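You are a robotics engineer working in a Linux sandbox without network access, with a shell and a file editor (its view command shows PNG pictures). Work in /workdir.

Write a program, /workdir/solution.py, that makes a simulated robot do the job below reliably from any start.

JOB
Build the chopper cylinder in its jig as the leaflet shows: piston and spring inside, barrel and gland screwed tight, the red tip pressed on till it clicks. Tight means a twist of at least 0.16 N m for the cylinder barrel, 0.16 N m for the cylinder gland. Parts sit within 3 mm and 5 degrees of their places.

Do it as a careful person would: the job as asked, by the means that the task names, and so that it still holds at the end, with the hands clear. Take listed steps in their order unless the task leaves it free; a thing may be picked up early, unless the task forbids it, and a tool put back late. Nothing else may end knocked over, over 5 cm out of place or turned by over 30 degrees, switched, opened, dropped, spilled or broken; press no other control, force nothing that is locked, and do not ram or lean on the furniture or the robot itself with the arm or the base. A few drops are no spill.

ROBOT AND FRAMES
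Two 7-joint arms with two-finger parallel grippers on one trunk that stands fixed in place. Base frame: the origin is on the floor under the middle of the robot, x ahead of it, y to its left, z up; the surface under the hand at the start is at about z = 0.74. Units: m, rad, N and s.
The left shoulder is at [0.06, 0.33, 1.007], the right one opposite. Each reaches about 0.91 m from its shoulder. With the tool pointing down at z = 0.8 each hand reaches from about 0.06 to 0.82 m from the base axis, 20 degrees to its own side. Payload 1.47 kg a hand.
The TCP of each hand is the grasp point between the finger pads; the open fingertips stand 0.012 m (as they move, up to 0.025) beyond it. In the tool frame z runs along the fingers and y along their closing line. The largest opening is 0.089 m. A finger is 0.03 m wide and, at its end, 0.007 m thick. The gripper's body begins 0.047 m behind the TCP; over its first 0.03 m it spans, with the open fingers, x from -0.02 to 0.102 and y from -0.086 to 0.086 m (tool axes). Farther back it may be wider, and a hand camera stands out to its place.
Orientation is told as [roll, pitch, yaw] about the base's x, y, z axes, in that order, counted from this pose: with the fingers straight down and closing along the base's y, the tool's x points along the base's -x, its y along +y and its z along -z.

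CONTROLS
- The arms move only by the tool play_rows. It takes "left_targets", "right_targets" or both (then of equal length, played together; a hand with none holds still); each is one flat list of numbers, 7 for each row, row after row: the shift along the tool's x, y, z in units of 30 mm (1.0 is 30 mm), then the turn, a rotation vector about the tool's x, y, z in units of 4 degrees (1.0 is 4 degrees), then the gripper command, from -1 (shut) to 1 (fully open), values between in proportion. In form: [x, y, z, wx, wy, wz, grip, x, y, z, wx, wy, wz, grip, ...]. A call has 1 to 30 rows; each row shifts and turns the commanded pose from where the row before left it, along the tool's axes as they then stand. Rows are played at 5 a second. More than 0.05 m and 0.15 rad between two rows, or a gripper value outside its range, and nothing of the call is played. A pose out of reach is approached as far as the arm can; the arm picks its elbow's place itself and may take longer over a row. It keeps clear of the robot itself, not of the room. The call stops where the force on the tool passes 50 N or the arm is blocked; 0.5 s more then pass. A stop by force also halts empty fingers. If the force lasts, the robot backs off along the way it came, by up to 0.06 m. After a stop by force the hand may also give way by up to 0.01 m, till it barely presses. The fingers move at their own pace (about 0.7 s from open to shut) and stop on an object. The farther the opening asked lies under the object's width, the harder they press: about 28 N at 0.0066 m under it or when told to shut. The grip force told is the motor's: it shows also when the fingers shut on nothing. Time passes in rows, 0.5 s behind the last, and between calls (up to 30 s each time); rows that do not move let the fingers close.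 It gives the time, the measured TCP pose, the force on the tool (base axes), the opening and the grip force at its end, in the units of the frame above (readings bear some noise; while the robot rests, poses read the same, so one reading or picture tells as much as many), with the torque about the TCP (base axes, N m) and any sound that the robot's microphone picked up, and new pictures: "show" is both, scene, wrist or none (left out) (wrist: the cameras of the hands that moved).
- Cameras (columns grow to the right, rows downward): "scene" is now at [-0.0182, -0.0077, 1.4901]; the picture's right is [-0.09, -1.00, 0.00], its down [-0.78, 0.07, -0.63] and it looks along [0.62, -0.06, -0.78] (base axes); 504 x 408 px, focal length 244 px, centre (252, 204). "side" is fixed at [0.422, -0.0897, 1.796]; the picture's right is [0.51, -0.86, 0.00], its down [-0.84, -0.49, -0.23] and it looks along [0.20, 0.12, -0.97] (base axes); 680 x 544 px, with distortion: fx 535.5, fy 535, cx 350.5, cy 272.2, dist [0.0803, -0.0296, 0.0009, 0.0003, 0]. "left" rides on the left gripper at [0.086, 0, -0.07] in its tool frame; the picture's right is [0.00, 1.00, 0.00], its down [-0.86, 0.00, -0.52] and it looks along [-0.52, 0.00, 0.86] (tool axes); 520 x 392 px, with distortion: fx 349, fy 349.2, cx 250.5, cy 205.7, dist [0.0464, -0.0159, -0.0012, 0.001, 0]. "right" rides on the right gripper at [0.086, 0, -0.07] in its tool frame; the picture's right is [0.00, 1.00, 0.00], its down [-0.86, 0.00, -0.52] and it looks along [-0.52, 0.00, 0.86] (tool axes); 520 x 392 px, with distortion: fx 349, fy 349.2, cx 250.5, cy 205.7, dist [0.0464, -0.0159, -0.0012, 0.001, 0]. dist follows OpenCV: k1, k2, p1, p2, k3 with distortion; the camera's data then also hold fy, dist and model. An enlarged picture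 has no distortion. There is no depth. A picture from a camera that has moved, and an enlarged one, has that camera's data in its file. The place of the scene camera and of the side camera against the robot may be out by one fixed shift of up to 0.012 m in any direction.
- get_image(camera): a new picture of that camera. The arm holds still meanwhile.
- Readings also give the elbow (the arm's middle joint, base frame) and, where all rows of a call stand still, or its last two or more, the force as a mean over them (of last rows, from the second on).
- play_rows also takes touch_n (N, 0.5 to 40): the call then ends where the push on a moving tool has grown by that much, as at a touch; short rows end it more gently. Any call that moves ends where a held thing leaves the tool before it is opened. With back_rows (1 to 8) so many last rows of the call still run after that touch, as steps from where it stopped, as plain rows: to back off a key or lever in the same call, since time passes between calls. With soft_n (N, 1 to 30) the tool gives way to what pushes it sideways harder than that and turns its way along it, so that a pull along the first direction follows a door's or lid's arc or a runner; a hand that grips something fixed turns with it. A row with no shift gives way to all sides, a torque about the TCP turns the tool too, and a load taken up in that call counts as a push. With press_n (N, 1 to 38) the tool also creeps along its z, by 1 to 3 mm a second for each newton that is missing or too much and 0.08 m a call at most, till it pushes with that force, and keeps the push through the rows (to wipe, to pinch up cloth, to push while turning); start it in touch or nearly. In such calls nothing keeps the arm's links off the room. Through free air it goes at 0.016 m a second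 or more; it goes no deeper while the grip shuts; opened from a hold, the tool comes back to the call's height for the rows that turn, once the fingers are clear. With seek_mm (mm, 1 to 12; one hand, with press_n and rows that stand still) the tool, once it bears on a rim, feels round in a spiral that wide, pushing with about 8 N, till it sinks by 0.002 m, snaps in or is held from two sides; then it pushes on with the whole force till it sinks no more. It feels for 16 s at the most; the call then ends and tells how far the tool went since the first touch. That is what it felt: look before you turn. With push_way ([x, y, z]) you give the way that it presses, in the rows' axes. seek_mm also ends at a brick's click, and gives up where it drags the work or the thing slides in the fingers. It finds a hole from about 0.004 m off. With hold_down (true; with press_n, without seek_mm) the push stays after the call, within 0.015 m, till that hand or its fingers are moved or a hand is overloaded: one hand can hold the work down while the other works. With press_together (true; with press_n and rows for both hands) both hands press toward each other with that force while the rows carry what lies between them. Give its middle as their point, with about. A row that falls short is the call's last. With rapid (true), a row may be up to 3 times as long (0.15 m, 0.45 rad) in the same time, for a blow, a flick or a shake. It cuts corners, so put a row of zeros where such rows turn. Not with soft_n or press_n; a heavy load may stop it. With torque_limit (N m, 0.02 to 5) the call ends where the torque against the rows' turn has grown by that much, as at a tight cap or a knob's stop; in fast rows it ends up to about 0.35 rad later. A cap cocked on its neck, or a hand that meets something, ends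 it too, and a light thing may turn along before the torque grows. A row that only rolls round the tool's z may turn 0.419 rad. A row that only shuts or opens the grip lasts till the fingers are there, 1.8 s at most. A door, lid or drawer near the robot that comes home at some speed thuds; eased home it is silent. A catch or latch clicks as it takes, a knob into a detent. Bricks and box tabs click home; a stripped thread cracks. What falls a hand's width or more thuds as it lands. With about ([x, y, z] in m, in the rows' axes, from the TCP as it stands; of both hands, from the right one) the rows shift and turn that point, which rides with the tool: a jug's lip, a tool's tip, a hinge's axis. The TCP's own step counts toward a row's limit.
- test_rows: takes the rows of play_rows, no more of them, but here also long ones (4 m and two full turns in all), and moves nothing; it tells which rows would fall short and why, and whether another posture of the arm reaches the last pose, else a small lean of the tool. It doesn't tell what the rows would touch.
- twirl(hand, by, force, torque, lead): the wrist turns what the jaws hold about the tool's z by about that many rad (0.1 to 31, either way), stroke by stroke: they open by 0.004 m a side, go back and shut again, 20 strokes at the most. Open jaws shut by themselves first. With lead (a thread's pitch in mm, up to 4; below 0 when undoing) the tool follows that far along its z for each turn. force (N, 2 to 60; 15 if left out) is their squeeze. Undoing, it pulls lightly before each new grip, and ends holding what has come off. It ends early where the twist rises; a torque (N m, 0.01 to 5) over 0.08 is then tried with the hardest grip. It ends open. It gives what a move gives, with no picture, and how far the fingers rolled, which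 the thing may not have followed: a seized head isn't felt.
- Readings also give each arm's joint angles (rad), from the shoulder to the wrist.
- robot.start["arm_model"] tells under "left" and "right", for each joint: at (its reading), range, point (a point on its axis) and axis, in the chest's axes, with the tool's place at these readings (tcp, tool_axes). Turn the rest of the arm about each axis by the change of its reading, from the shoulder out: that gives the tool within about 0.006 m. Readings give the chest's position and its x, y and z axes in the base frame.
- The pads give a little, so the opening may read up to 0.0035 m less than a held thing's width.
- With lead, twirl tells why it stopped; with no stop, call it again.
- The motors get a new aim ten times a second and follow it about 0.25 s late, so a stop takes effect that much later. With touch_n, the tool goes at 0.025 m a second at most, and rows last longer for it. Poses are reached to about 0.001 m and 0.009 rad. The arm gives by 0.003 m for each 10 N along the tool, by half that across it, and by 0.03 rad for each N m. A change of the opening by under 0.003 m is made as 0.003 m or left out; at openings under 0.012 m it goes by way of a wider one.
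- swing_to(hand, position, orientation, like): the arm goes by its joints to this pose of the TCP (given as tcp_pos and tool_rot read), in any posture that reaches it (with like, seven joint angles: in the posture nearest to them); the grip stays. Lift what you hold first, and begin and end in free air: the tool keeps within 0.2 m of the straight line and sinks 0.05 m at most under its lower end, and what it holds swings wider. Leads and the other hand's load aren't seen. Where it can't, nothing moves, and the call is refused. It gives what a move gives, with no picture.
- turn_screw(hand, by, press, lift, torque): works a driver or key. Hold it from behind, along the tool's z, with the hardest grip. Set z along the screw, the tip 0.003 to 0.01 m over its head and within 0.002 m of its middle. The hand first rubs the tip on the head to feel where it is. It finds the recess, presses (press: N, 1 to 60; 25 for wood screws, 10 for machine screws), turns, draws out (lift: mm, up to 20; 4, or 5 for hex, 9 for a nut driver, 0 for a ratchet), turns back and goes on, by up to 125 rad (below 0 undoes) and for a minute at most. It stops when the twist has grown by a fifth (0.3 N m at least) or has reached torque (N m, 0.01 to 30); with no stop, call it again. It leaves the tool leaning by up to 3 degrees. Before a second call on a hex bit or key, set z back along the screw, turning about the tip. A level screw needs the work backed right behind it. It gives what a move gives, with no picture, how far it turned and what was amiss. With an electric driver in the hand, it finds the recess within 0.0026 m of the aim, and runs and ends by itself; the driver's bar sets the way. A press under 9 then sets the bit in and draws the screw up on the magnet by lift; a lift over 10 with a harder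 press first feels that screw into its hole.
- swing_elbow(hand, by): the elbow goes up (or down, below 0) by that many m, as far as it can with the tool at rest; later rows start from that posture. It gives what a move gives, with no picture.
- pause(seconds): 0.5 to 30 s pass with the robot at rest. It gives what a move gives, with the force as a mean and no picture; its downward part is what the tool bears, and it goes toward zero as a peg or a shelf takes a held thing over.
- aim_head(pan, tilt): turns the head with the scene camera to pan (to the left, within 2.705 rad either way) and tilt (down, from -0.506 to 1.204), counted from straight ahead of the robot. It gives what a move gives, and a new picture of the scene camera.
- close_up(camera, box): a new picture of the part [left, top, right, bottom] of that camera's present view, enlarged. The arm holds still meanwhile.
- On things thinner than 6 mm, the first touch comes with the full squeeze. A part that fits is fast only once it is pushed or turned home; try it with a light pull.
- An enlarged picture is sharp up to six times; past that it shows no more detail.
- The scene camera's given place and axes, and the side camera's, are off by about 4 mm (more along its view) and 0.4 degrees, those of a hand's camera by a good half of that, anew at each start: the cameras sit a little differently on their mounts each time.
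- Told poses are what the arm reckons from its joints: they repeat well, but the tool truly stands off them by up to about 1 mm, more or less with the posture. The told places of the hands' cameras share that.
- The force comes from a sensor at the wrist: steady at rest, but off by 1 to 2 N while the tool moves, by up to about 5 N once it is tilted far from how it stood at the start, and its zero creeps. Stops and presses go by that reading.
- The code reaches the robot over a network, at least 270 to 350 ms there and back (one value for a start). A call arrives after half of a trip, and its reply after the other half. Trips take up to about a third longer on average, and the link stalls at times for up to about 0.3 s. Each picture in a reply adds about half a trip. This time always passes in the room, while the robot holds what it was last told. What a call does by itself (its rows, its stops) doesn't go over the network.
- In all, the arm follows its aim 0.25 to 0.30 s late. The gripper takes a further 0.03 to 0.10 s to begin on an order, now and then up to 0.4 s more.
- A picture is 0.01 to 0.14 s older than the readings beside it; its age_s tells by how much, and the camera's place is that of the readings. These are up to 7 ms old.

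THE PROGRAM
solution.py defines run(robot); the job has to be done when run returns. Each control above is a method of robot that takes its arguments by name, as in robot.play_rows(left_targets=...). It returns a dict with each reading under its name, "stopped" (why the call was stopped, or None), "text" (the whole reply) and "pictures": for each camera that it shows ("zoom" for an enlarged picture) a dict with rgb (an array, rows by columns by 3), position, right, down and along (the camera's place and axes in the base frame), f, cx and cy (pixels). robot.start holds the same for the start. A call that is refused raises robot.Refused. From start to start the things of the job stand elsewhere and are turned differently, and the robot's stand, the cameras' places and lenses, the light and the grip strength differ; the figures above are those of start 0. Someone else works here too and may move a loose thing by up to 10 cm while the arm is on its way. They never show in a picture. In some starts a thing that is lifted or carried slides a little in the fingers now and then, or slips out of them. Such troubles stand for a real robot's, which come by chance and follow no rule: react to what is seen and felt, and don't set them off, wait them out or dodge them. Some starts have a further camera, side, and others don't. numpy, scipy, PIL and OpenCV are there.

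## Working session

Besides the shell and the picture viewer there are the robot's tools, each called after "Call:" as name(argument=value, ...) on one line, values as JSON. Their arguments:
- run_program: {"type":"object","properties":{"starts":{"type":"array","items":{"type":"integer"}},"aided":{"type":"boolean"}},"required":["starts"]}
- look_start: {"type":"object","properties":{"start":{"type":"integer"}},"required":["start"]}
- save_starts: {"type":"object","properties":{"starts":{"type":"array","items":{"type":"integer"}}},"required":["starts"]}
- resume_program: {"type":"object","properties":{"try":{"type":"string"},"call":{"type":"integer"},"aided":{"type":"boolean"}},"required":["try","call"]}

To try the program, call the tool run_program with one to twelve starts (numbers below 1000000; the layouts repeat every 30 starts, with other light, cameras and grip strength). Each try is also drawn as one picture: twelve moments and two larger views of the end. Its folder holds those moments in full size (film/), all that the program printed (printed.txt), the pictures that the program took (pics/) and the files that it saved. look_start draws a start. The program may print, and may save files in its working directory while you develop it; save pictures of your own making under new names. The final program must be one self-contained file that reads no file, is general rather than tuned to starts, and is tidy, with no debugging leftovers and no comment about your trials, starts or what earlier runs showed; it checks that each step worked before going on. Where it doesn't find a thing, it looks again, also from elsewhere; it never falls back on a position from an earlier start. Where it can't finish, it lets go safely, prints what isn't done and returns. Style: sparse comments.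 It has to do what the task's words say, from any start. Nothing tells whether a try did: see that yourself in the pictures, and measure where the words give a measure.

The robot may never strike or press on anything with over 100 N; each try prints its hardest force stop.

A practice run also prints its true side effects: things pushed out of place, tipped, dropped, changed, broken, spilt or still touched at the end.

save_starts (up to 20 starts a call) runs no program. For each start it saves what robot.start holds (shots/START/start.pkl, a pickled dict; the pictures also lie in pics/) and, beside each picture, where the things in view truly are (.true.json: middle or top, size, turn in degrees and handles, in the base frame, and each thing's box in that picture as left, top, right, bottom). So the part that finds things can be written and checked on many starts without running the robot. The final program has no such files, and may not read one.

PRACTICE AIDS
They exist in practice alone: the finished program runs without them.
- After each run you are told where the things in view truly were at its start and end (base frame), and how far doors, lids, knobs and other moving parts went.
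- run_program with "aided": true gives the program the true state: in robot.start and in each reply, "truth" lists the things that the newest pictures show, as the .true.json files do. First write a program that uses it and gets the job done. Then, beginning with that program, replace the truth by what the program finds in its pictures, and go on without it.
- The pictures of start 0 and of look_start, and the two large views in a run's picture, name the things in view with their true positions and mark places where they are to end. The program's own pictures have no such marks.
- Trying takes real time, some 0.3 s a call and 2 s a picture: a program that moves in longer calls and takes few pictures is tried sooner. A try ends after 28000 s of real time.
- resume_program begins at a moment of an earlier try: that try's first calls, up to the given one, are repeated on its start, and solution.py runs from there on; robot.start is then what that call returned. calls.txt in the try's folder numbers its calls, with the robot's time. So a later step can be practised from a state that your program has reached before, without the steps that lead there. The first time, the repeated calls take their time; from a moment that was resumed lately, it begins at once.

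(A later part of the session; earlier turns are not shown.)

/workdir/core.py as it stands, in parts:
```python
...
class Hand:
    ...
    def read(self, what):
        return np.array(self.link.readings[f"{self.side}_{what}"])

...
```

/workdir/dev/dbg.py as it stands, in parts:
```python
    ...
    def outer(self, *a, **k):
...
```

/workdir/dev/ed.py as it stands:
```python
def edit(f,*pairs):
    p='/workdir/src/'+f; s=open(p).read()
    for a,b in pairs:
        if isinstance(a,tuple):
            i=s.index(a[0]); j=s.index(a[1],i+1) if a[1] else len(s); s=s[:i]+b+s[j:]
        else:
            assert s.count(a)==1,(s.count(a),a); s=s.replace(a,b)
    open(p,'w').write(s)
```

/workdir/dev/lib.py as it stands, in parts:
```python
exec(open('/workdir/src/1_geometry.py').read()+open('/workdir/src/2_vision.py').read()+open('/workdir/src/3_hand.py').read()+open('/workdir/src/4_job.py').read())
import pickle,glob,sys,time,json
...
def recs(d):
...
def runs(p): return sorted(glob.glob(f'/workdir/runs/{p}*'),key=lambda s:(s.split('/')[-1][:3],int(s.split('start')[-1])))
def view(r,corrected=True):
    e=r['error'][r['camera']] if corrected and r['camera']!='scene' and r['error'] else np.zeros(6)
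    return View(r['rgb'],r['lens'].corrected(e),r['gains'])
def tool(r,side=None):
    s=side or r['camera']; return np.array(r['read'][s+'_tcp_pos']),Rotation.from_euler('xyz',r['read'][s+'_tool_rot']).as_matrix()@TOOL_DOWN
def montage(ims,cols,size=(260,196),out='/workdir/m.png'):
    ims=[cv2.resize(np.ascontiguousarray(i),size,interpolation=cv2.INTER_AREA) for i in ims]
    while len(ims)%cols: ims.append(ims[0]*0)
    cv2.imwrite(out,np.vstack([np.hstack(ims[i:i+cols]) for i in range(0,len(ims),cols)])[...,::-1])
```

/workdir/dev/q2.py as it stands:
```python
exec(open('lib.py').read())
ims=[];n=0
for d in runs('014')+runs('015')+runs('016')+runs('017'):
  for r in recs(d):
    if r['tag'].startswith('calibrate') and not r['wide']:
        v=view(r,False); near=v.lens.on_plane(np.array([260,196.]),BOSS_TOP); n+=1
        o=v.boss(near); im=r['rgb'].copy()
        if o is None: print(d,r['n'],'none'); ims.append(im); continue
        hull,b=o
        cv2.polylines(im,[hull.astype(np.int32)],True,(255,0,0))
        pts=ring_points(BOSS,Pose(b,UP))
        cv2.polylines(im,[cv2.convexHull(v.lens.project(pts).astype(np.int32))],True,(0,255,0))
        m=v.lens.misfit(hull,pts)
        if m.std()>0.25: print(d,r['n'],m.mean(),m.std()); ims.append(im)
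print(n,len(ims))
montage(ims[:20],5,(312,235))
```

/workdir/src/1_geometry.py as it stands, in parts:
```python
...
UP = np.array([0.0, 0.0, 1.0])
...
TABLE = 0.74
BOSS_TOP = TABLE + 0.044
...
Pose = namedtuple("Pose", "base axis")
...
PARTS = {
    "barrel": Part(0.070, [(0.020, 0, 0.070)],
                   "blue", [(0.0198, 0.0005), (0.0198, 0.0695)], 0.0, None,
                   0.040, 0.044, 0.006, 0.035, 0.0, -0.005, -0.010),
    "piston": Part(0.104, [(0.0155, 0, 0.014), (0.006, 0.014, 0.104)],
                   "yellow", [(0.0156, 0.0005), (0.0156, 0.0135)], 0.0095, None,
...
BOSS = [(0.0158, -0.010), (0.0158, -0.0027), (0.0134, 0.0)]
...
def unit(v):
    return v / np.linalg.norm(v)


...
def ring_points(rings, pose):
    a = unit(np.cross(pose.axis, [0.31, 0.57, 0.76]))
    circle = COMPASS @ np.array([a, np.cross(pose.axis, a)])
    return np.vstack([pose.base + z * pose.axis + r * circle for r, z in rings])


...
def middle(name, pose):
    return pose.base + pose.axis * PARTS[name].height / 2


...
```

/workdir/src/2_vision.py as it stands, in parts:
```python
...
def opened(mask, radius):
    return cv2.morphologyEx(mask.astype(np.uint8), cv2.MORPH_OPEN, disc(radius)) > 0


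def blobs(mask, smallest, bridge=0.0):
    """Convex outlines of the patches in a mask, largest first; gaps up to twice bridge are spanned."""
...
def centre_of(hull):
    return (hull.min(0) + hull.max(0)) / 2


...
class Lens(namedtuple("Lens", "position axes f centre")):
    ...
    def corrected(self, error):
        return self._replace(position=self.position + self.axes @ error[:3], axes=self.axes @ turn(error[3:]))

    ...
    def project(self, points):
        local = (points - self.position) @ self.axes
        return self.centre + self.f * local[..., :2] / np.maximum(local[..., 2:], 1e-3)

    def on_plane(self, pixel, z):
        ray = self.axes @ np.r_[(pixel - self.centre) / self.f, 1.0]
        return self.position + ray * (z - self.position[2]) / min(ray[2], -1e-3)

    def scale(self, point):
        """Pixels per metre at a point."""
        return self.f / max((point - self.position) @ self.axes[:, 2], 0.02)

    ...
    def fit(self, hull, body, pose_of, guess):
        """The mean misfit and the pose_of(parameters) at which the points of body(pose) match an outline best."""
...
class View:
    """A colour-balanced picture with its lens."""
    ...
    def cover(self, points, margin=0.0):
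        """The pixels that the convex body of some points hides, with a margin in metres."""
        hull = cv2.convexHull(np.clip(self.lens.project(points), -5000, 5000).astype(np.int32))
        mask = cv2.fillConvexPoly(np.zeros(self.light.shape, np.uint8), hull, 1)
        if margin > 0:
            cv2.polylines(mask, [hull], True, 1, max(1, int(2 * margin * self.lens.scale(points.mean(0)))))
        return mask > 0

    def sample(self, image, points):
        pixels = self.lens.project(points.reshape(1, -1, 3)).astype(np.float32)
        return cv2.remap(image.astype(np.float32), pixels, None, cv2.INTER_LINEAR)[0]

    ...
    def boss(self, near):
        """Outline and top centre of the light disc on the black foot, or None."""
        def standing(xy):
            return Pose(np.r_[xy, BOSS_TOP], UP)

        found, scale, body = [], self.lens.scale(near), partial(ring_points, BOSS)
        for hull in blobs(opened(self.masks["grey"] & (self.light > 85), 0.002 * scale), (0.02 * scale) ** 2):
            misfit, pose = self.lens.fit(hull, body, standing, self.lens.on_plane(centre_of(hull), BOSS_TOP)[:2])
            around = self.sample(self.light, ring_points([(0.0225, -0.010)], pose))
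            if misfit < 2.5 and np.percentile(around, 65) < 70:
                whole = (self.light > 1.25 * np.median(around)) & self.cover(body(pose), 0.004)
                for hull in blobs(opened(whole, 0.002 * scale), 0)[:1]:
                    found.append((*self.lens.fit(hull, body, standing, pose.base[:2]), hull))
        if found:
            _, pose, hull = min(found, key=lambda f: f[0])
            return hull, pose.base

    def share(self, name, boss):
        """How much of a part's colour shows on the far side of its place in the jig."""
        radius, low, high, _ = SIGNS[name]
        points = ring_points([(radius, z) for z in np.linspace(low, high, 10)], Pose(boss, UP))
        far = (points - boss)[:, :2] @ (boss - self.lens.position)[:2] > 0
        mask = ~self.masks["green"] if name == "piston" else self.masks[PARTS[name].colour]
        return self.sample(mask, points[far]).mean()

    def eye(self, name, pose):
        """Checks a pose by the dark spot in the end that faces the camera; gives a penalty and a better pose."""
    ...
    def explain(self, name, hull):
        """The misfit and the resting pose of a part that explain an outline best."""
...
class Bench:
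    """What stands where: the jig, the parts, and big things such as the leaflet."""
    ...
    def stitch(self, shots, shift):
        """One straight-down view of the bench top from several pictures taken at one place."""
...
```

View /workdir/m.png

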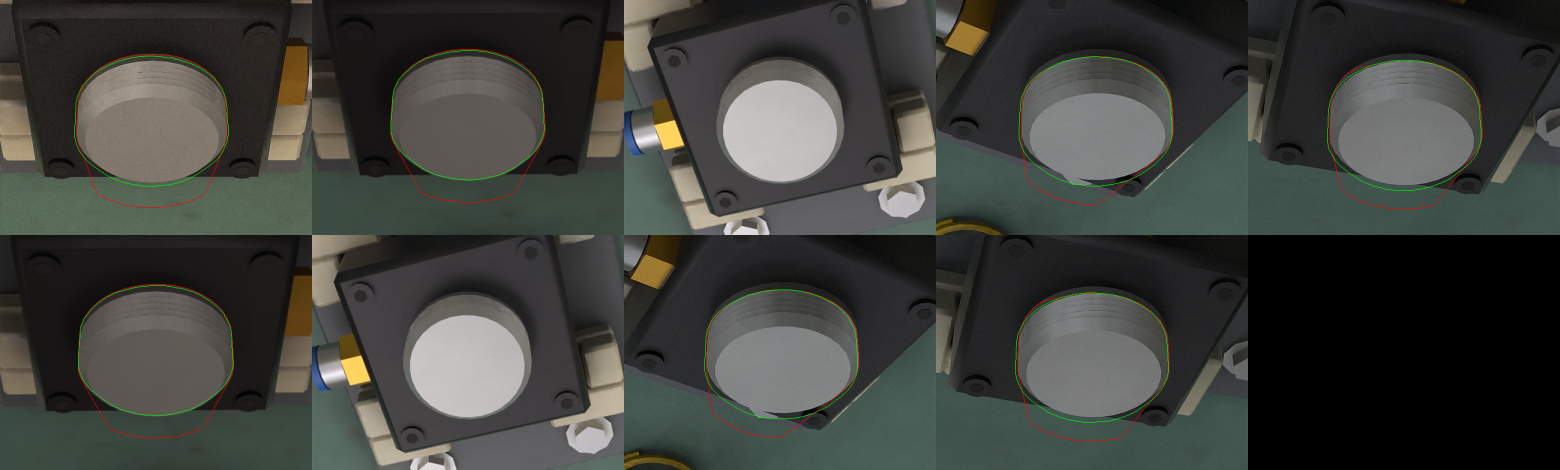

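```bash
cd /workdir && python3 - <<'E'
exec(open('dev/ed.py').read())
edit('2_vision.py',(("        found, scale, body = [], self.lens.scale(near), partial(ring_points, BOSS)","    def share("),
'''        found, scale, body = [], self.lens.scale(near), partial(ring_points, BOSS)
        patches = [blobs(opened(self.masks["grey"] & (self.light > level), 0.002 * scale), (0.02 * scale) ** 2)
                   for level in (85, 130)]
        for hull in sum(patches, []):
            misfit, pose = self.lens.fit(hull, body, standing, self.lens.on_plane(centre_of(hull), BOSS_TOP)[:2])
            around = self.sample(self.light, ring_points([(0.0225, -0.010)], pose))
            if misfit < 2.5 and np.percentile(around, 65) < 0.7 * max(100, self.sample(self.light, pose.base)[0]):
                whole = (self.light > 1.25 * np.median(around)) & ~self.masks["green"] & self.cover(body(pose), 0.004)
                for hull in blobs(opened(whole, 0.002 * scale), 0)[:1]:
                    found.append((*self.lens.fit(hull, body, standing, pose.base[:2]), hull))
        if found:
            _, pose, hull = min(found, key=lambda f: f[0])
            return hull, pose.base

'''))
E
cd dev; python3 q2.py; cat > q3.py <<'E'
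exec(open('lib.py').read())
for d in runs('009')+runs('01'):
    try: rs=recs(d)
    except Exception as e: continue
    sc=[r for r in rs if r['camera']=='scene'][:4]
    if len(sc)<4: continue
    b=Bench(); v=b.stitch([(r['rgb'],r['lens']) for r in sc],np.zeros(3)); o=v.boss(np.array([0.6,0,TABLE]))
    f=[r['T']['foot']['centre'] for r in rs if 'foot' in r['T']]
    print(d[14:],o and ((o[1]-f[0])*1000 if f else o[1]))
E
python3 q3.py; ls ../shots | head -40
```

```text
/workdir/runs/015_start7 17 0.1111967527060419 0.33885347106847047
/workdir/runs/015_start21 14 -0.16927064451969795 0.2992802942608539
/workdir/runs/017_start21 14 -0.1631289554277466 0.2847236584898063
154 3
014_start0 [ -5.33 -11.13  16.  ]
014_start1 [14.24  0.71 16.  ]
014_start2 [14.71 -2.6  16.  ]
014_start3 [ 7.73 11.83 16.  ]
015_start4 [ 7.41  1.57 16.  ]
015_start5 [ 4.66  2.7  16.  ]
015_start6 [26.66  5.5  16.  ]
015_start7 [ 9.97 -3.29 16.  ]
015_start8 [-1.7  8.2 16. ]
015_start9 [15.62  0.83 16.  ]
015_start20 [ 8.69 13.95 16.  ]
015_start21 [ 9.25 -0.65 16.  ]
016_start0 [ -5.33 -11.13  16.  ]
016_start4 [ 7.41  1.57 16.  ]
016_start11 [ -2.39 -10.39  16.  ]
017_start6 [26.66  5.5  16.  ]
017_start7 [ 9.97 -3.29 16.  ]
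017_start9 [15.65  0.82 16.  ]
017_start21 [ 9.24 -0.75 16.  ]
0
1
10
11
12
13
14
15
16
17
18
19
2
20
21
22
23
24
25
26
27
28
29
3
4
5
6
7
8
9
```

```bash
cd /workdir/dev && cat > q4.py <<'E'
exec(open('lib.py').read())
import multiprocessing as mp
def calib(sights,boss,loss,w=1.5,pr=(0.002,0.004)):
    def residual(x):
        pose = Pose(np.r_[boss[:2] + x[:2], BOSS_TOP], UP)
        m = np.concatenate([lens.corrected(x[2:]).misfit(hull, ring_points(BOSS, pose)) for lens, hull in sights])
        if loss: m=loss*np.arcsinh(m/loss)
        return np.concatenate([m/w, x[2:4] / pr[0], x[4:] / pr[1]])
    x = least_squares(residual, np.zeros(8), x_scale=0.002).x
    return np.r_[boss[:2] + x[:2], BOSS_TOP], x[2:]
def work(d):
    rs=recs(d); out=[]
    for side in ('left','right'):
        sights=[]
        for r in rs:
            if r['tag']=='calibrate '+side and not r['wide']:
                v=view(r,False); o=v.boss(v.lens.on_plane(np.array([260,196.]),BOSS_TOP))
                if o: sights.append((v.lens,o[0])); boss=o[1]
        ms=[]
        for r in rs:
            if r['camera']==side and not r['wide'] and r['tag'].startswith(('measure','look')):
                name=r['tag'].split()[-1]
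                if name in r['T']: ms.append((name,r))
        res={}
        for key,args in dict(plain=(0,),rob=(0.3,),tight=(0.3,0.7),loose=(0.3,3.0)).items():
            b,e=calib(sights,boss,*args); errs=[]
            for name,r in ms:
                v=View(r['rgb'],r['lens'].corrected(e),r['gains']); c=np.array(r['T'][name]['centre'])
                hs=v.patches(name,np.ones(v.light.shape,bool),c)
                hs=[h for h in hs if np.linalg.norm(centre_of(h)-v.lens.project(c-UP*(0.045 if name=='piston' else 0)))<0.02*v.lens.scale(c)]
                if not hs: continue
                m,pose=min((v.explain(name,h) for h in hs),key=lambda f:f[0])
                err=(middle(name,pose)-c)*1000
                if np.abs(err).max()<8: 
                    R=tool(r)[1]; errs.append((name,m,err@unit(R[:,0]*[1,1,0]),err@R[:,1]))
            res[key]=(b,e,errs)
        out.append((d[14:],side,res))
    return out
with mp.Pool(8) as P: out=sum(P.map(work,runs('014')+runs('015')+runs('017')),[])
for d,side,res in out:
    b,e,errs=res['rob']; print(d,side,b*1000,e*1000,' '.join('%s %.1f (%.1f %.1f)'%(n[:3],m,x,y) for n,m,x,y in errs[:7]))
for key in out[0][2]:
    for nm in PARTS:
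        a=np.array([x[1:] for _,_,res in out for x in [y for y in res[key][2] if y[0]==nm][:2]])
        print(key,nm,len(a),'misfit',a[:,0].mean().round(2),a[:,0].max().round(2),'mean',a[:,1:].mean(0),'sd',a[:,1:].std(0),'max',np.abs(a[:,1:]).max(0))
E
OMP_NUM_THREADS=1 python3 q4.py
```

```text
014_start0 left [630.59  49.54 784.  ] [-0.21 -1.31 -1.41  0.16 -0.53 -0.41] pis 0.2 (0.6 0.8) tip 0.1 (1.7 -0.0)
014_start0 right [630.71  49.39 784.  ] [ 0.53  1.86  1.01 -2.33 -0.23 -0.36] bar 0.1 (-0.1 -0.7) bar 0.6 (-1.6 -0.9) spr 0.1 (-0.1 0.6) gla 1.1 (1.1 0.3)
014_start1 left [630.26 100.52 784.  ] [ 0.03 -1.88 -1.36  0.17  0.13  0.01] bar 0.1 (1.2 0.8) bar 0.2 (0.1 1.4) bar 0.1 (0.8 -0.2) pis 0.2 (1.2 0.6) spr 0.2 (0.2 -0.4) spr 0.2 (-0.3 -0.4) tip 0.1 (0.9 -0.6)
014_start1 right [630.39  99.75 784.  ] [ 2.2   1.2   0.69 -1.57  1.83  0.19] bar 0.5 (-0.4 -0.0) gla 0.4 (0.7 0.8)
014_start2 left [679.93 -50.36 784.  ] [-1.5  -0.26  0.44 -2.86 -1.56 -0.32] bar 0.2 (0.7 -0.2) tip 0.1 (0.3 0.0)
014_start2 right [679.4  -51.03 784.  ] [-0.69 -2.8  -1.55  2.18 -0.43 -0.03] bar 0.4 (-1.4 0.2) pis 0.3 (-0.0 1.5) spr 0.4 (0.8 -1.0) spr 0.3 (0.4 -1.3) gla 0.8 (1.0 -1.3)
014_start3 left [629.99 149.57 784.  ] [ 1.27 -0.76  4.5  -1.17 -0.23 -0.77] bar 0.4 (0.9 -0.1) bar 0.3 (0.2 -0.3) pis 0.2 (0.9 0.7) spr 0.3 (-0.2 -0.7) spr 0.2 (1.0 -0.2) gla 0.5 (0.6 -0.6) tip 0.1 (0.7 -0.5)
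014_start3 right [629.4  149.87 784.  ] [-0.78  1.52  2.71 -1.7   0.43  0.51] 
015_start4 left [630.1   49.47 784.  ] [-0.03 -2.13  1.21 -0.65  0.24  0.04] bar 0.3 (0.7 0.7) bar 0.4 (-0.4 -0.1) pis 0.2 (0.3 -0.5) tip 0.1 (0.5 -0.2)
015_start4 right [628.84  49.52 784.  ] [-1.05  2.86  3.58 -2.69 -0.3   0.17] spr 0.2 (-0.2 0.8) gla 1.0 (1.9 0.6)
015_start5 left [680.09  99.46 784.  ] [ 3.68 -1.7  -0.17 -0.41  2.25 -0.41] bar 0.2 (1.6 -0.4) bar 0.2 (0.2 -0.6) pis 0.2 (1.3 0.1) pis 0.2 (1.3 -0.1) spr 0.1 (1.0 -0.2) gla 1.0 (0.7 -0.2) tip 0.1 (0.5 -0.2)
015_start5 right [679.59  98.41 784.  ] [-0.39  0.25 -2.73 -1.12  0.07  0.12] 
015_start6 left [630.26  49.76 784.  ] [-1.89  1.48 -0.97 -3.38 -1.29 -0.2 ] 
015_start6 right [629.79  51.07 784.  ] [-0.21 -3.26 -3.73  1.02  1.38  1.19] 
015_start7 left [679.9   99.63 784.  ] [-0.01 -2.07  1.33 -0.11 -0.02  0.04] bar 0.5 (-0.1 0.2)
015_start7 right [679.64 100.35 784.  ] [ 0.95 -0.74  0.76  0.14  2.25  1.  ] bar 0.1 (1.0 0.7)
015_start8 left [629.96  -0.38 784.  ] [ 1.19 -0.93 -1.35 -0.27  1.95  0.66] bar 0.2 (0.6 0.2)
015_start8 right [629.61  -1.13 784.  ] [ 1.81  0.3  -6.6   0.34  2.68  0.88] bar 0.1 (1.2 -0.1) pis 0.2 (-0.8 0.9) pis 0.2 (-0.1 1.2) spr 0.1 (0.3 0.4) gla 1.0 (-0.1 -0.1) tip 0.0 (0.8 0.0)
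015_start9 left [629.86  49.4  784.  ] [ 1.09 -1.14 -2.93 -0.06 -0.59 -0.99] bar 0.2 (1.4 -0.3) bar 0.3 (-0.3 -0.2)
015_start9 right [630.77  49.05 784.  ] [ 2.97 -0.36 -3.54 -1.17  3.54  1.04] 
015_start20 left [681.13  -1.04 784.  ] [ 0.15 -0.44  0.97 -1.93  0.14  0.48] pis 0.2 (0.9 -0.3) tip 0.0 (1.8 -1.5)
015_start20 right [678.13  -1.2  784.  ] [-0.57  1.41 -2.39 -1.6  -1.54 -0.79] bar 0.1 (-1.5 -1.5) bar 0.2 (0.4 -1.5) spr 0.3 (0.0 1.1) gla 0.8 (1.3 0.7)
015_start21 left [730.31 -50.62 784.  ] [-1.79 -0.54 -1.39 -2.28 -0.56  0.3 ] 
015_start21 right [729.98 -51.36 784.  ] [-1.7   2.13  4.27 -3.   -0.88  0.02] bar 0.1 (0.8 -1.0) bar 0.3 (1.8 0.2) bar 0.6 (-1.7 0.4)
017_start6 left [630.25  49.75 784.  ] [-1.88  1.51 -1.09 -3.25 -1.32 -0.08] 
017_start6 right [629.84  51.02 784.  ] [ 0.09 -3.59 -3.3   0.67  0.71  0.67] 
017_start7 left [679.83  99.64 784.  ] [-0.04 -1.91  1.69  0.45  0.23  0.16] bar 0.4 (0.4 0.2) pis 0.3 (0.2 -0.2) spr 0.2 (0.1 -0.7) gla 0.8 (-0.4 0.2) tip 0.2 (0.3 0.2)
017_start7 right [679.5  100.26 784.  ] [ 0.93 -0.88  1.13 -0.2   2.16  0.89] bar 0.1 (1.0 -0.1) gla 1.3 (2.2 -0.3)
017_start9 left [629.97  49.28 784.  ] [ 0.79 -1.14 -2.81 -0.07  0.57 -0.03] bar 0.2 (1.0 -0.2) pis 0.2 (0.6 -0.0) spr 0.1 (0.1 0.2) tip 0.0 (0.9 0.6)
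017_start9 right [630.69  49.05 784.  ] [ 3.11 -0.01 -3.95  0.03  3.33  0.76] bar 0.7 (0.4 -0.8) gla 0.8 (1.0 1.1)
017_start21 left [730.37 -50.5  784.  ] [-1.95 -0.5  -1.23 -2.22 -0.58  0.31] bar 0.2 (1.0 -0.3) bar 0.2 (1.2 -0.4) bar 0.2 (1.1 -0.3) bar 0.1 (1.3 -0.4) bar 0.1 (1.1 -0.4) bar 0.2 (1.0 -0.2) bar 0.1 (1.3 -0.1)
017_start21 right [730.06 -51.32 784.  ] [-1.35  2.34  3.78 -1.86 -2.05 -0.72] bar 0.1 (0.7 -1.0) spr 0.2 (-0.3 0.8) gla 1.0 (0.1 0.8) tip 0.1 (0.1 0.5)
plain barrel 30 misfit 0.27 0.71 mean [ 0.49 -0.2 ] sd [0.89 0.64] max [1.79 1.5 ]
plain piston 13 misfit 0.22 0.3 mean [0.51 0.34] sd [0.63 0.62] max [1.33 1.46]
plain spring 14 misfit 0.2 0.38 mean [ 0.22 -0.08] sd [0.45 0.7 ] max [1.09 1.27]
plain gland 12 misfit 0.87 1.31 mean [0.86 0.16] sd [0.76 0.67] max [2.31 1.28]
plain tip 11 misfit 0.09 0.15 mean [ 0.81 -0.14] sd [0.55 0.56] max [1.99 1.54]
rob barrel 30 misfit 0.26 0.72 mean [ 0.42 -0.2 ] sd [0.84 0.64] max [1.76 1.51]
rob piston 13 misfit 0.21 0.31 mean [0.49 0.34] sd [0.62 0.61] max [1.29 1.46]
rob spring 14 misfit 0.2 0.38 mean [ 0.21 -0.08] sd [0.45 0.7 ] max [1.05 1.27]
rob gland 12 misfit 0.87 1.31 mean [0.85 0.17] sd [0.73 0.66] max [2.17 1.28]
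rob tip 11 misfit 0.09 0.16 mean [ 0.77 -0.14] sd [0.51 0.55] max [1.79 1.51]
tight barrel 30 misfit 0.29 0.66 mean [ 0.57 -0.2 ] sd [0.94 0.62] max [1.96 1.5 ]
tight piston 13 misfit 0.22 0.3 mean [0.49 0.32] sd [0.64 0.62] max [1.39 1.46]
tight spring 14 misfit 0.2 0.38 mean [ 0.22 -0.06] sd [0.49 0.72] max [1.25 1.27]
tight gland 12 misfit 0.86 1.31 mean [0.88 0.17] sd [0.78 0.7 ] max [2.48 1.3 ]
tight tip 11 misfit 0.1 0.15 mean [ 0.85 -0.13] sd [0.56 0.58] max [2.06 1.58]
loose barrel 30 misfit 0.32 0.87 mean [ 0.38 -0.21] sd [0.85 0.66] max [1.99 1.56]
loose piston 13 misfit 0.23 0.35 mean [0.49 0.31] sd [0.61 0.59] max [1.21 1.47]
loose spring 14 misfit 0.23 0.43 mean [ 0.22 -0.11] sd [0.45 0.7 ] max [0.97 1.25]
loose gland 12 misfit 0.89 1.35 mean [0.88 0.14] sd [0.76 0.66] max [1.88 1.27]
loose tip 11 misfit 0.14 0.29 mean [ 0.72 -0.16] sd [0.6  0.55] max [1.62 1.48]
```

View /workdir/m.png

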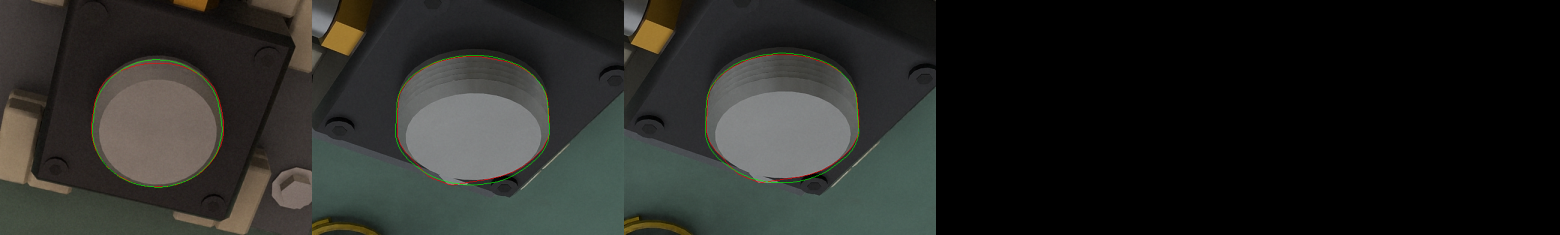

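```bash
cd /workdir && for s in 9 21 7; do awk '/^> pick tip/{f=1} f' runs/017_start$s/log.txt | grep -v "choose_grip\|inhand\|picture" | cut -c1-260 | sed -n 8,45p; echo ======; done
```

```text
> measure left tip
< measure left tip (0.1s) True true [0.736, 0.1, 0.749] tilt 0 yaw -124.0 err_mm [ 0.4 -1.   0. ] axis [0. 0. 1.]
      [252] 594.5 play_ l n=1 {'touch_n': 5} p=[0.7358, 0.0991, 0.7699] F=[-0.1, -0.2, -0.1] Tz=0.02 w=0.0377 
      [253] 596.0 play_ l n=1  p=[0.7355, 0.0992, 0.7695] F=[0.1, -0.2, 0.1] Tz=0.02 w=0.0191 
      [255] 598.4 play_ l n=5  p=[0.7221, 0.1082, 0.8887] F=[-0.3, 0.0, -0.7] Tz=0.02 w=0.0191 
> insert left
      [257] 600.3 swing l n=0  p=[0.6825, 0.0736, 0.9746] F=[-0.3, -0.2, 0.2] Tz=0.02 w=0.0191 
      [258] 601.8 swing l n=0  p=[0.6283, 0.05, 0.9473] F=[0.0, -0.4, -0.1] Tz=0.02 w=0.0191 
      [260] 603.6 play_ l n=1 {'touch_n': 5} p=[0.6301, 0.0497, 0.9374] F=[0.1, -0.3, -0.1] Tz=0.01 w=0.0191 
      [261] 605.6 play_ l n=5 {'touch_n': 3} p=[0.629, 0.0505, 0.9289] F=[0.0, -0.3, -0.1] Tz=0.02 w=0.0215 
      [262] 607.3 play_ l n=4 {'touch_n': 3} p=[0.6294, 0.05, 0.9212] F=[0.0, -0.1, -0.1] Tz=0.02 w=0.022 
      [263] 609.3 play_ l n=8 {'touch_n': 3} p=[0.6297, 0.0497, 0.9149] F=[-0.3, 0.0, -0.2] Tz=0.02 w=0.022 stopped in row 6 (left hand): the force on the tool changed by as much as was asked; the commanded pose now lies on the row's line, as far along as th
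      [264] 610.6 play_ l n=1  p=[0.63, 0.0503, 0.9153] F=[0.1, -0.2, 0.0] Tz=0.01 w=0.038 
      [265] 612.5 play_ l n=5  p=[0.629, 0.05, 0.9479] F=[0.0, -0.2, -0.1] Tz=0.01 w=0.038 
< insert left (0.1s) True
> click 
      [266] 614.3 swing l n=0  p=[0.63, 0.0488, 0.9498] F=[-0.1, -0.2, -0.2] Tz=0.02 w=0.038 
      [267] 615.8 play_ l n=1  p=[0.6301, 0.0488, 0.9501] F=[0.0, -0.3, 0.0] Tz=0.01 w=0.0 
      [268] 617.4 play_ l n=1 {'touch_n': 5} p=[0.6301, 0.05, 0.932] F=[-0.1, -0.2, 0.0] Tz=0.01 w=0.0 
      [269] 619.5 play_ l n=8 {'touch_n': 3} p=[0.6302, 0.0488, 0.9261] F=[-0.1, -0.3, 0.3] Tz=0.02 w=0.0 stopped in row 6 (left hand): the force on the tool changed by as much as was asked; the commanded pose now lies on the row's line, as far along as th
      [270] 622.0 play_ l n=8 {'press_n': 20} p=[0.632, 0.0479, 0.9228] F=[-5.1, 2.3, 19.8] Tz=0.02 w=0.0 
      [271] 624.5 play_ l n=8 {'press_n': 29} p=[0.6322, 0.048, 0.9184] F=[-6.7, 2.5, 29.1] Tz=0.03 w=0.0 heard: snap
      [272] 626.0 play_ l n=3  p=[0.6303, 0.0484, 0.918] F=[0.9, -1.7, 10.6] Tz=0.01 w=0.0 
      [273] 627.3 play_ l n=2 {'touch_n': 3} p=[0.6301, 0.0485, 0.918] F=[1.6, -2.4, 11.4] Tz=0.01 w=0.0 
      [274] 628.6 play_ l n=2  p=[0.6276, 0.0523, 0.9381] F=[0.0, -0.5, -0.2] Tz=0.0 w=0.0 
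! click: the tip has not clicked home
> let_go 
      [275] 629.9 play_ l n=1  p=[0.6276, 0.0522, 0.9385] F=[0.3, -0.5, -0.4] Tz=0.01 w=0.0081 
      [276] 631.0 play_ l n=1 {'touch_n': 8} p=[0.6284, 0.052, 0.9409] F=[0.1, -0.3, 0.2] Tz=0.01 w=0.0081 
> click 
      [277] 632.4 swing l n=0  p=[0.6297, 0.0494, 0.9497] F=[0.1, -0.3, -0.1] Tz=0.01 w=0.0081 
      [278] 633.7 play_ l n=1  p=[0.6297, 0.0493, 0.9502] F=[0.0, -0.5, -0.1] Tz=0.01 w=0.0 
      [279] 635.3 play_ l n=1 {'touch_n': 5} p=[0.6299, 0.0494, 0.932] F=[0.1, -0.5, 0.0] Tz=0.01 w=0.0 
      [280] 638.3 play_ l n=8 {'touch_n': 3} p=[0.6307, 0.0495, 0.9183] F=[-0.2, -0.2, 0.5] Tz=0.01 w=0.0 stopped in row 8 (left hand): the force on the tool changed by as much as was asked; the commanded pose now lies on the row's line, as far along as th
      [281] 640.8 play_ l n=8 {'press_n': 20} p=[0.6316, 0.0488, 0.918] F=[-5.3, 3.1, 19.2] Tz=0.02 w=0.0 
      [282] 643.3 play_ l n=8 {'press_n': 29} p=[0.6331, 0.0489, 0.9182] F=[-7.0, 4.0, 29.4] Tz=0.02 w=0.0 
      [283] 645.8 play_ l n=8 {'press_n': 38} p=[0.6343, 0.0488, 0.9186] F=[-8.1, 5.3, 37.4] Tz=0.03 w=0.0 
      [284] 647.3 play_ l n=3  p=[0.6308, 0.0492, 0.9178] F=[1.2, 0.3, 18.8] Tz=0.01 w=0.0 
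======
< measure right tip (0.0s) False true [0.603, -0.218, 0.749] tilt 0 yaw -147.0 err_mm [-80.4 -22.4   0. ] axis [0. 0. 1.]
      [374] 810.1 play_ r n=4  p=[0.4896, -0.2497, 0.8906] F=[-0.2, 0.7, -0.6] Tz=-0.03 w=0.0382 
      [375] 812.0 swing r n=0  p=[0.49, -0.2496, 0.8905] F=[-0.2, 0.5, -0.8] Tz=-0.02 w=0.0382 
> look right tip
< look right tip (0.0s) False true [0.603, -0.218, 0.749] tilt 0 yaw -147.0 err_mm [-80.4 -22.4   0. ] axis [0. 0. 1.]
> search tip
> survey 
      [377] 814.9 swing r n=0  p=[0.2483, -0.5487, 0.9975] F=[-0.3, 0.8, -0.8] Tz=-0.02 w=0.0382 
< survey  (0.3s) ['tip'][ 0.7301 -0.0513  0.784 ][0.0523 0.9986 0.    ]
    tip true [0.603, -0.218, 0.749] tilt 0 yaw -147.0 err_mm [-5.9 -2.6  0. ] axis [0. 0. 1.]
    barrel true [0.73, -0.05, 0.809] tilt 0 yaw -85.0 err_mm [ 0.1 -1.3  0. ] axis [0. 0. 1.]
    piston true [0.73, -0.05, 0.836] tilt 0 yaw 27.0 err_mm [ 0.5 -0.9  0. ] axis [0. 0. 1.]
    spring true [0.731, -0.049, 0.816] tilt 0 yaw 122.0 err_mm [-0.9 -2.3  0. ] axis [0. 0. 1.]
    gland true [0.73, -0.05, 0.849] tilt 0 yaw 144.0 err_mm [ 0.1 -1.3 -0.2] axis [0. 0. 1.]
      [383] 822.5 swing r n=0  p=[0.5639, -0.2308, 0.8912] F=[-0.2, 0.4, -0.5] Tz=-0.03 w=0.0382 
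> look right tip
< look right tip (0.1s) True true [0.603, -0.218, 0.749] tilt 0 yaw -147.0 err_mm [-0.3 -0.5  0. ] axis [0. 0. 1.]
      [385] 825.9 play_ r n=2  p=[0.5713, -0.2253, 0.8903] F=[-0.4, 0.6, -0.6] Tz=-0.03 w=0.0382 
      [386] 830.8 play_ r n=4 {'touch_n': 5} p=[0.5927, -0.221, 0.7952] F=[-0.5, 0.2, -0.8] Tz=-0.02 w=0.0382 
> measure right tip
< measure right tip (0.1s) True true [0.603, -0.218, 0.749] tilt 0 yaw -147.0 err_mm [ 0.2 -0.5  0. ] axis [0. 0. 1.]
      [388] 833.3 play_ r n=1 {'touch_n': 5} p=[0.6001, -0.2191, 0.7718] F=[0.0, 0.6, -0.6] Tz=-0.03 w=0.0382 
      [389] 834.8 play_ r n=1  p=[0.6, -0.2194, 0.7717] F=[-0.1, 0.1, -0.3] Tz=-0.03 w=0.0187 
      [391] 837.3 play_ r n=5  p=[0.5701, -0.227, 0.8906] F=[0.0, 0.4, -1.1] Tz=-0.03 w=0.0187 
> insert right
      [393] 840.4 swing r n=0  p=[0.677, -0.1445, 0.9805] F=[-0.4, 0.5, -0.7] Tz=-0.05 w=0.0187 
      [394] 842.0 swing r n=0  p=[0.7273, -0.0531, 0.9494] F=[-0.3, 0.5, -0.7] Tz=-0.03 w=0.0187 
      [396] 844.6 play_ r n=1 {'touch_n': 5} p=[0.7274, -0.0523, 0.9401] F=[-0.4, 0.4, -0.9] Tz=-0.02 w=0.0187 
      [397] 846.5 play_ r n=5 {'touch_n': 3} p=[0.7267, -0.0538, 0.9303] F=[-0.3, 0.6, -0.7] Tz=-0.03 w=0.0212 
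      [398] 848.2 play_ r n=4 {'touch_n': 3} p=[0.727, -0.0525, 0.9244] F=[-0.4, 0.9, -0.5] Tz=-0.04 w=0.0212 
      [399] 850.4 play_ r n=9 {'touch_n': 3} p=[0.727, -0.0529, 0.9178] F=[-0.2, 0.7, -0.4] Tz=-0.03 w=0.0212 stopped in row 7 (right hand): the force on the tool changed by as much as was asked; the commanded pose now lies on the row's line, as far along as t
      [400] 852.9 play_ r n=8 {'press_n': 8} p=[0.7277, -0.0528, 0.9165] F=[-2.4, 0.2, 8.0] Tz=-0.03 w=0.0212 
      [401] 854.6 play_ r n=1  p=[0.7275, -0.0529, 0.9164] F=[-0.1, 0.7, -0.6] Tz=-0.03 w=0.0374 
      [402] 856.4 play_ r n=5  p=[0.7271, -0.0533, 0.9417] F=[-0.3, 0.8, -1.1] Tz=-0.05 w=0.0374 
< insert right (0.1s) True
> click 
      [403] 857.7 swing r n=0  p=[0.7343, -0.049, 0.953] F=[-0.1, 0.2, -1.0] Tz=-0.03 w=0.0374 
      [404] 859.2 play_ r n=1  p=[0.7342, -0.0494, 0.9538] F=[-0.2, 0.4, -0.4] Tz=-0.03 w=0.0 
======
> measure left tip
< measure left tip (0.1s) True true [0.719, -0.029, 0.749] tilt 0 yaw -180.0 err_mm [ 0.4 -0.3  0. ] axis [0. 0. 1.]
      [270] 611.4 play_ l n=1 {'touch_n': 5} p=[0.7164, -0.0287, 0.7709] F=[-0.3, 0.4, 0.9] Tz=-0.02 w=0.038 
      [271] 612.7 play_ l n=1  p=[0.7154, -0.0289, 0.7702] F=[-0.8, -0.3, 0.3] Tz=0.0 w=0.0184 
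      [273] 615.2 play_ l n=5  p=[0.6865, -0.0198, 0.8911] F=[-0.9, -0.1, 0.4] Tz=0.0 w=0.0184 
> insert left
      [275] 617.1 swing l n=0  p=[0.6908, 0.0385, 0.9776] F=[-1.9, -0.4, -0.3] Tz=0.02 w=0.0184 
      [276] 619.1 swing l n=0  p=[0.6762, 0.0999, 0.9485] F=[-1.0, -0.3, 0.0] Tz=0.0 w=0.0184 
      [278] 621.6 play_ l n=1 {'touch_n': 5} p=[0.6756, 0.1008, 0.9383] F=[-1.0, -0.4, 0.0] Tz=0.01 w=0.0184 
      [279] 623.5 play_ l n=5 {'touch_n': 3} p=[0.676, 0.1015, 0.9286] F=[-0.8, -0.2, 0.1] Tz=0.01 w=0.0208 
      [280] 625.2 play_ l n=4 {'touch_n': 3} p=[0.6764, 0.1004, 0.9227] F=[-0.8, -0.3, 0.2] Tz=0.01 w=0.0212 
      [281] 627.3 play_ l n=9 {'touch_n': 3} p=[0.6769, 0.1, 0.9161] F=[-1.1, -0.2, 0.3] Tz=0.01 w=0.0212 stopped in row 6 (left hand): the force on the tool changed by as much as was asked; the commanded pose now lies on the row's line, as far along as th
      [282] 628.6 play_ l n=1  p=[0.677, 0.1, 0.9161] F=[-0.9, -0.3, 0.3] Tz=0.01 w=0.0376 
      [283] 630.4 play_ l n=5  p=[0.6754, 0.1015, 0.9488] F=[-1.0, -0.2, 0.0] Tz=0.0 w=0.0376 
< insert left (0.1s) True
> click 
      [284] 632.2 swing l n=0  p=[0.68, 0.0999, 0.9505] F=[-0.5, -0.3, 0.1] Tz=-0.02 w=0.0376 
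      [285] 633.9 play_ l n=1  p=[0.68, 0.0998, 0.9503] F=[-0.5, -0.2, 0.2] Tz=-0.01 w=0.0 
      [286] 635.5 play_ l n=1 {'touch_n': 5} p=[0.6794, 0.0999, 0.9324] F=[-0.6, -0.2, 0.1] Tz=-0.01 w=0.0 
      [287] 637.4 play_ l n=9 {'touch_n': 3} p=[0.6795, 0.1001, 0.9286] F=[-0.8, -0.2, 0.8] Tz=-0.01 w=0.0 stopped in row 5 (left hand): the force on the tool changed by as much as was asked; the commanded pose now lies on the row's line, as far along as th
      [288] 639.9 play_ l n=8 {'press_n': 20} p=[0.6806, 0.0994, 0.924] F=[-5.8, 2.5, 19.8] Tz=-0.02 w=0.0 
      [289] 642.3 play_ l n=8 {'press_n': 29} p=[0.6829, 0.0995, 0.9202] F=[-7.8, 3.8, 29.8] Tz=-0.01 w=0.0 heard: snap
      [290] 643.8 play_ l n=3  p=[0.68, 0.0997, 0.9196] F=[0.0, 0.8, 13.6] Tz=-0.02 w=0.0 
      [291] 645.2 play_ l n=2 {'touch_n': 3} p=[0.6791, 0.0996, 0.9198] F=[-0.4, -0.2, 0.6] Tz=-0.01 w=0.0 stopped in row 2 (left hand): the force on the tool changed by as much as was asked; the commanded pose now lies on the row's line, as far along as th
      [292] 646.5 play_ l n=2  p=[0.6785, 0.0995, 0.9499] F=[-0.7, -0.5, 0.4] Tz=-0.02 w=0.0 
> in_place tip
      [293] 647.6 swing l n=0  p=[0.6791, 0.1009, 0.954] F=[-0.9, -0.5, 0.1] Tz=-0.02 w=0.0 
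  shares tip {'barrel': 0.0, 'piston': 1.0, 'spring': 0.0, 'gland': 0.44, 'tip': 1.0}
< in_place tip (0.1s) True
      [295] 650.9 swing l n=0  p=[0.2475, 0.5484, 0.998] F=[-0.8, -0.6, 0.5] Tz=-0.01 w=0.0 
======
```

```bash
cd /workdir/dev && cat > q5.py <<'E'
exec(open('lib.py').read())
for d in ('017_start6','017_start21','017_start9'):
    A=np.zeros((3,3));b=np.zeros(3);ims=[]
    for r in recs('/workdir/runs/'+d):
        if r['tag'].startswith('calibrate') and r['wide']:
            v=view(r,False); f=r['T']['foot']['centre']; boss=np.array([round(f[0]+0.0065,2),f[1],BOSS_TOP])
            m=v.masks['blue']&v.cover(ring_points([(0.02,-0.01),(0.02,0.01)],Pose(boss+[-0.045,0,-0.02],UP)))
            h=blobs(m,10)
            im=r['rgb'].copy()
            for s in (-1,1):
                pts=ring_points([(0.008,0.025),(0.008,0.052)],Pose(np.r_[boss[:2],TABLE+0.025],np.array([s,0,0.])))
                cv2.polylines(im,[cv2.convexHull(v.lens.project(pts).astype(np.int32))],True,(255,0,0))
            c=v.lens.project(boss).astype(int); ims.append(cv2.getRectSubPix(im,(260,196),(float(c[0]),float(c[1]))))
            if not h: continue
            u=unit(v.lens.on_plane(centre_of(h[0]),0.76)-v.lens.position); P=np.eye(3)-np.outer(u,u); A+=P; b+=P@(v.lens.position-boss)
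    print(np.linalg.solve(A,b)*1000)
montage(ims,4,(390,294))
E
python3 q5.py
```

```text
[-41.07  -0.43 -17.99]
[-41.61  -1.04 -22.51]
[-40.61  -0.68 -16.33]
```

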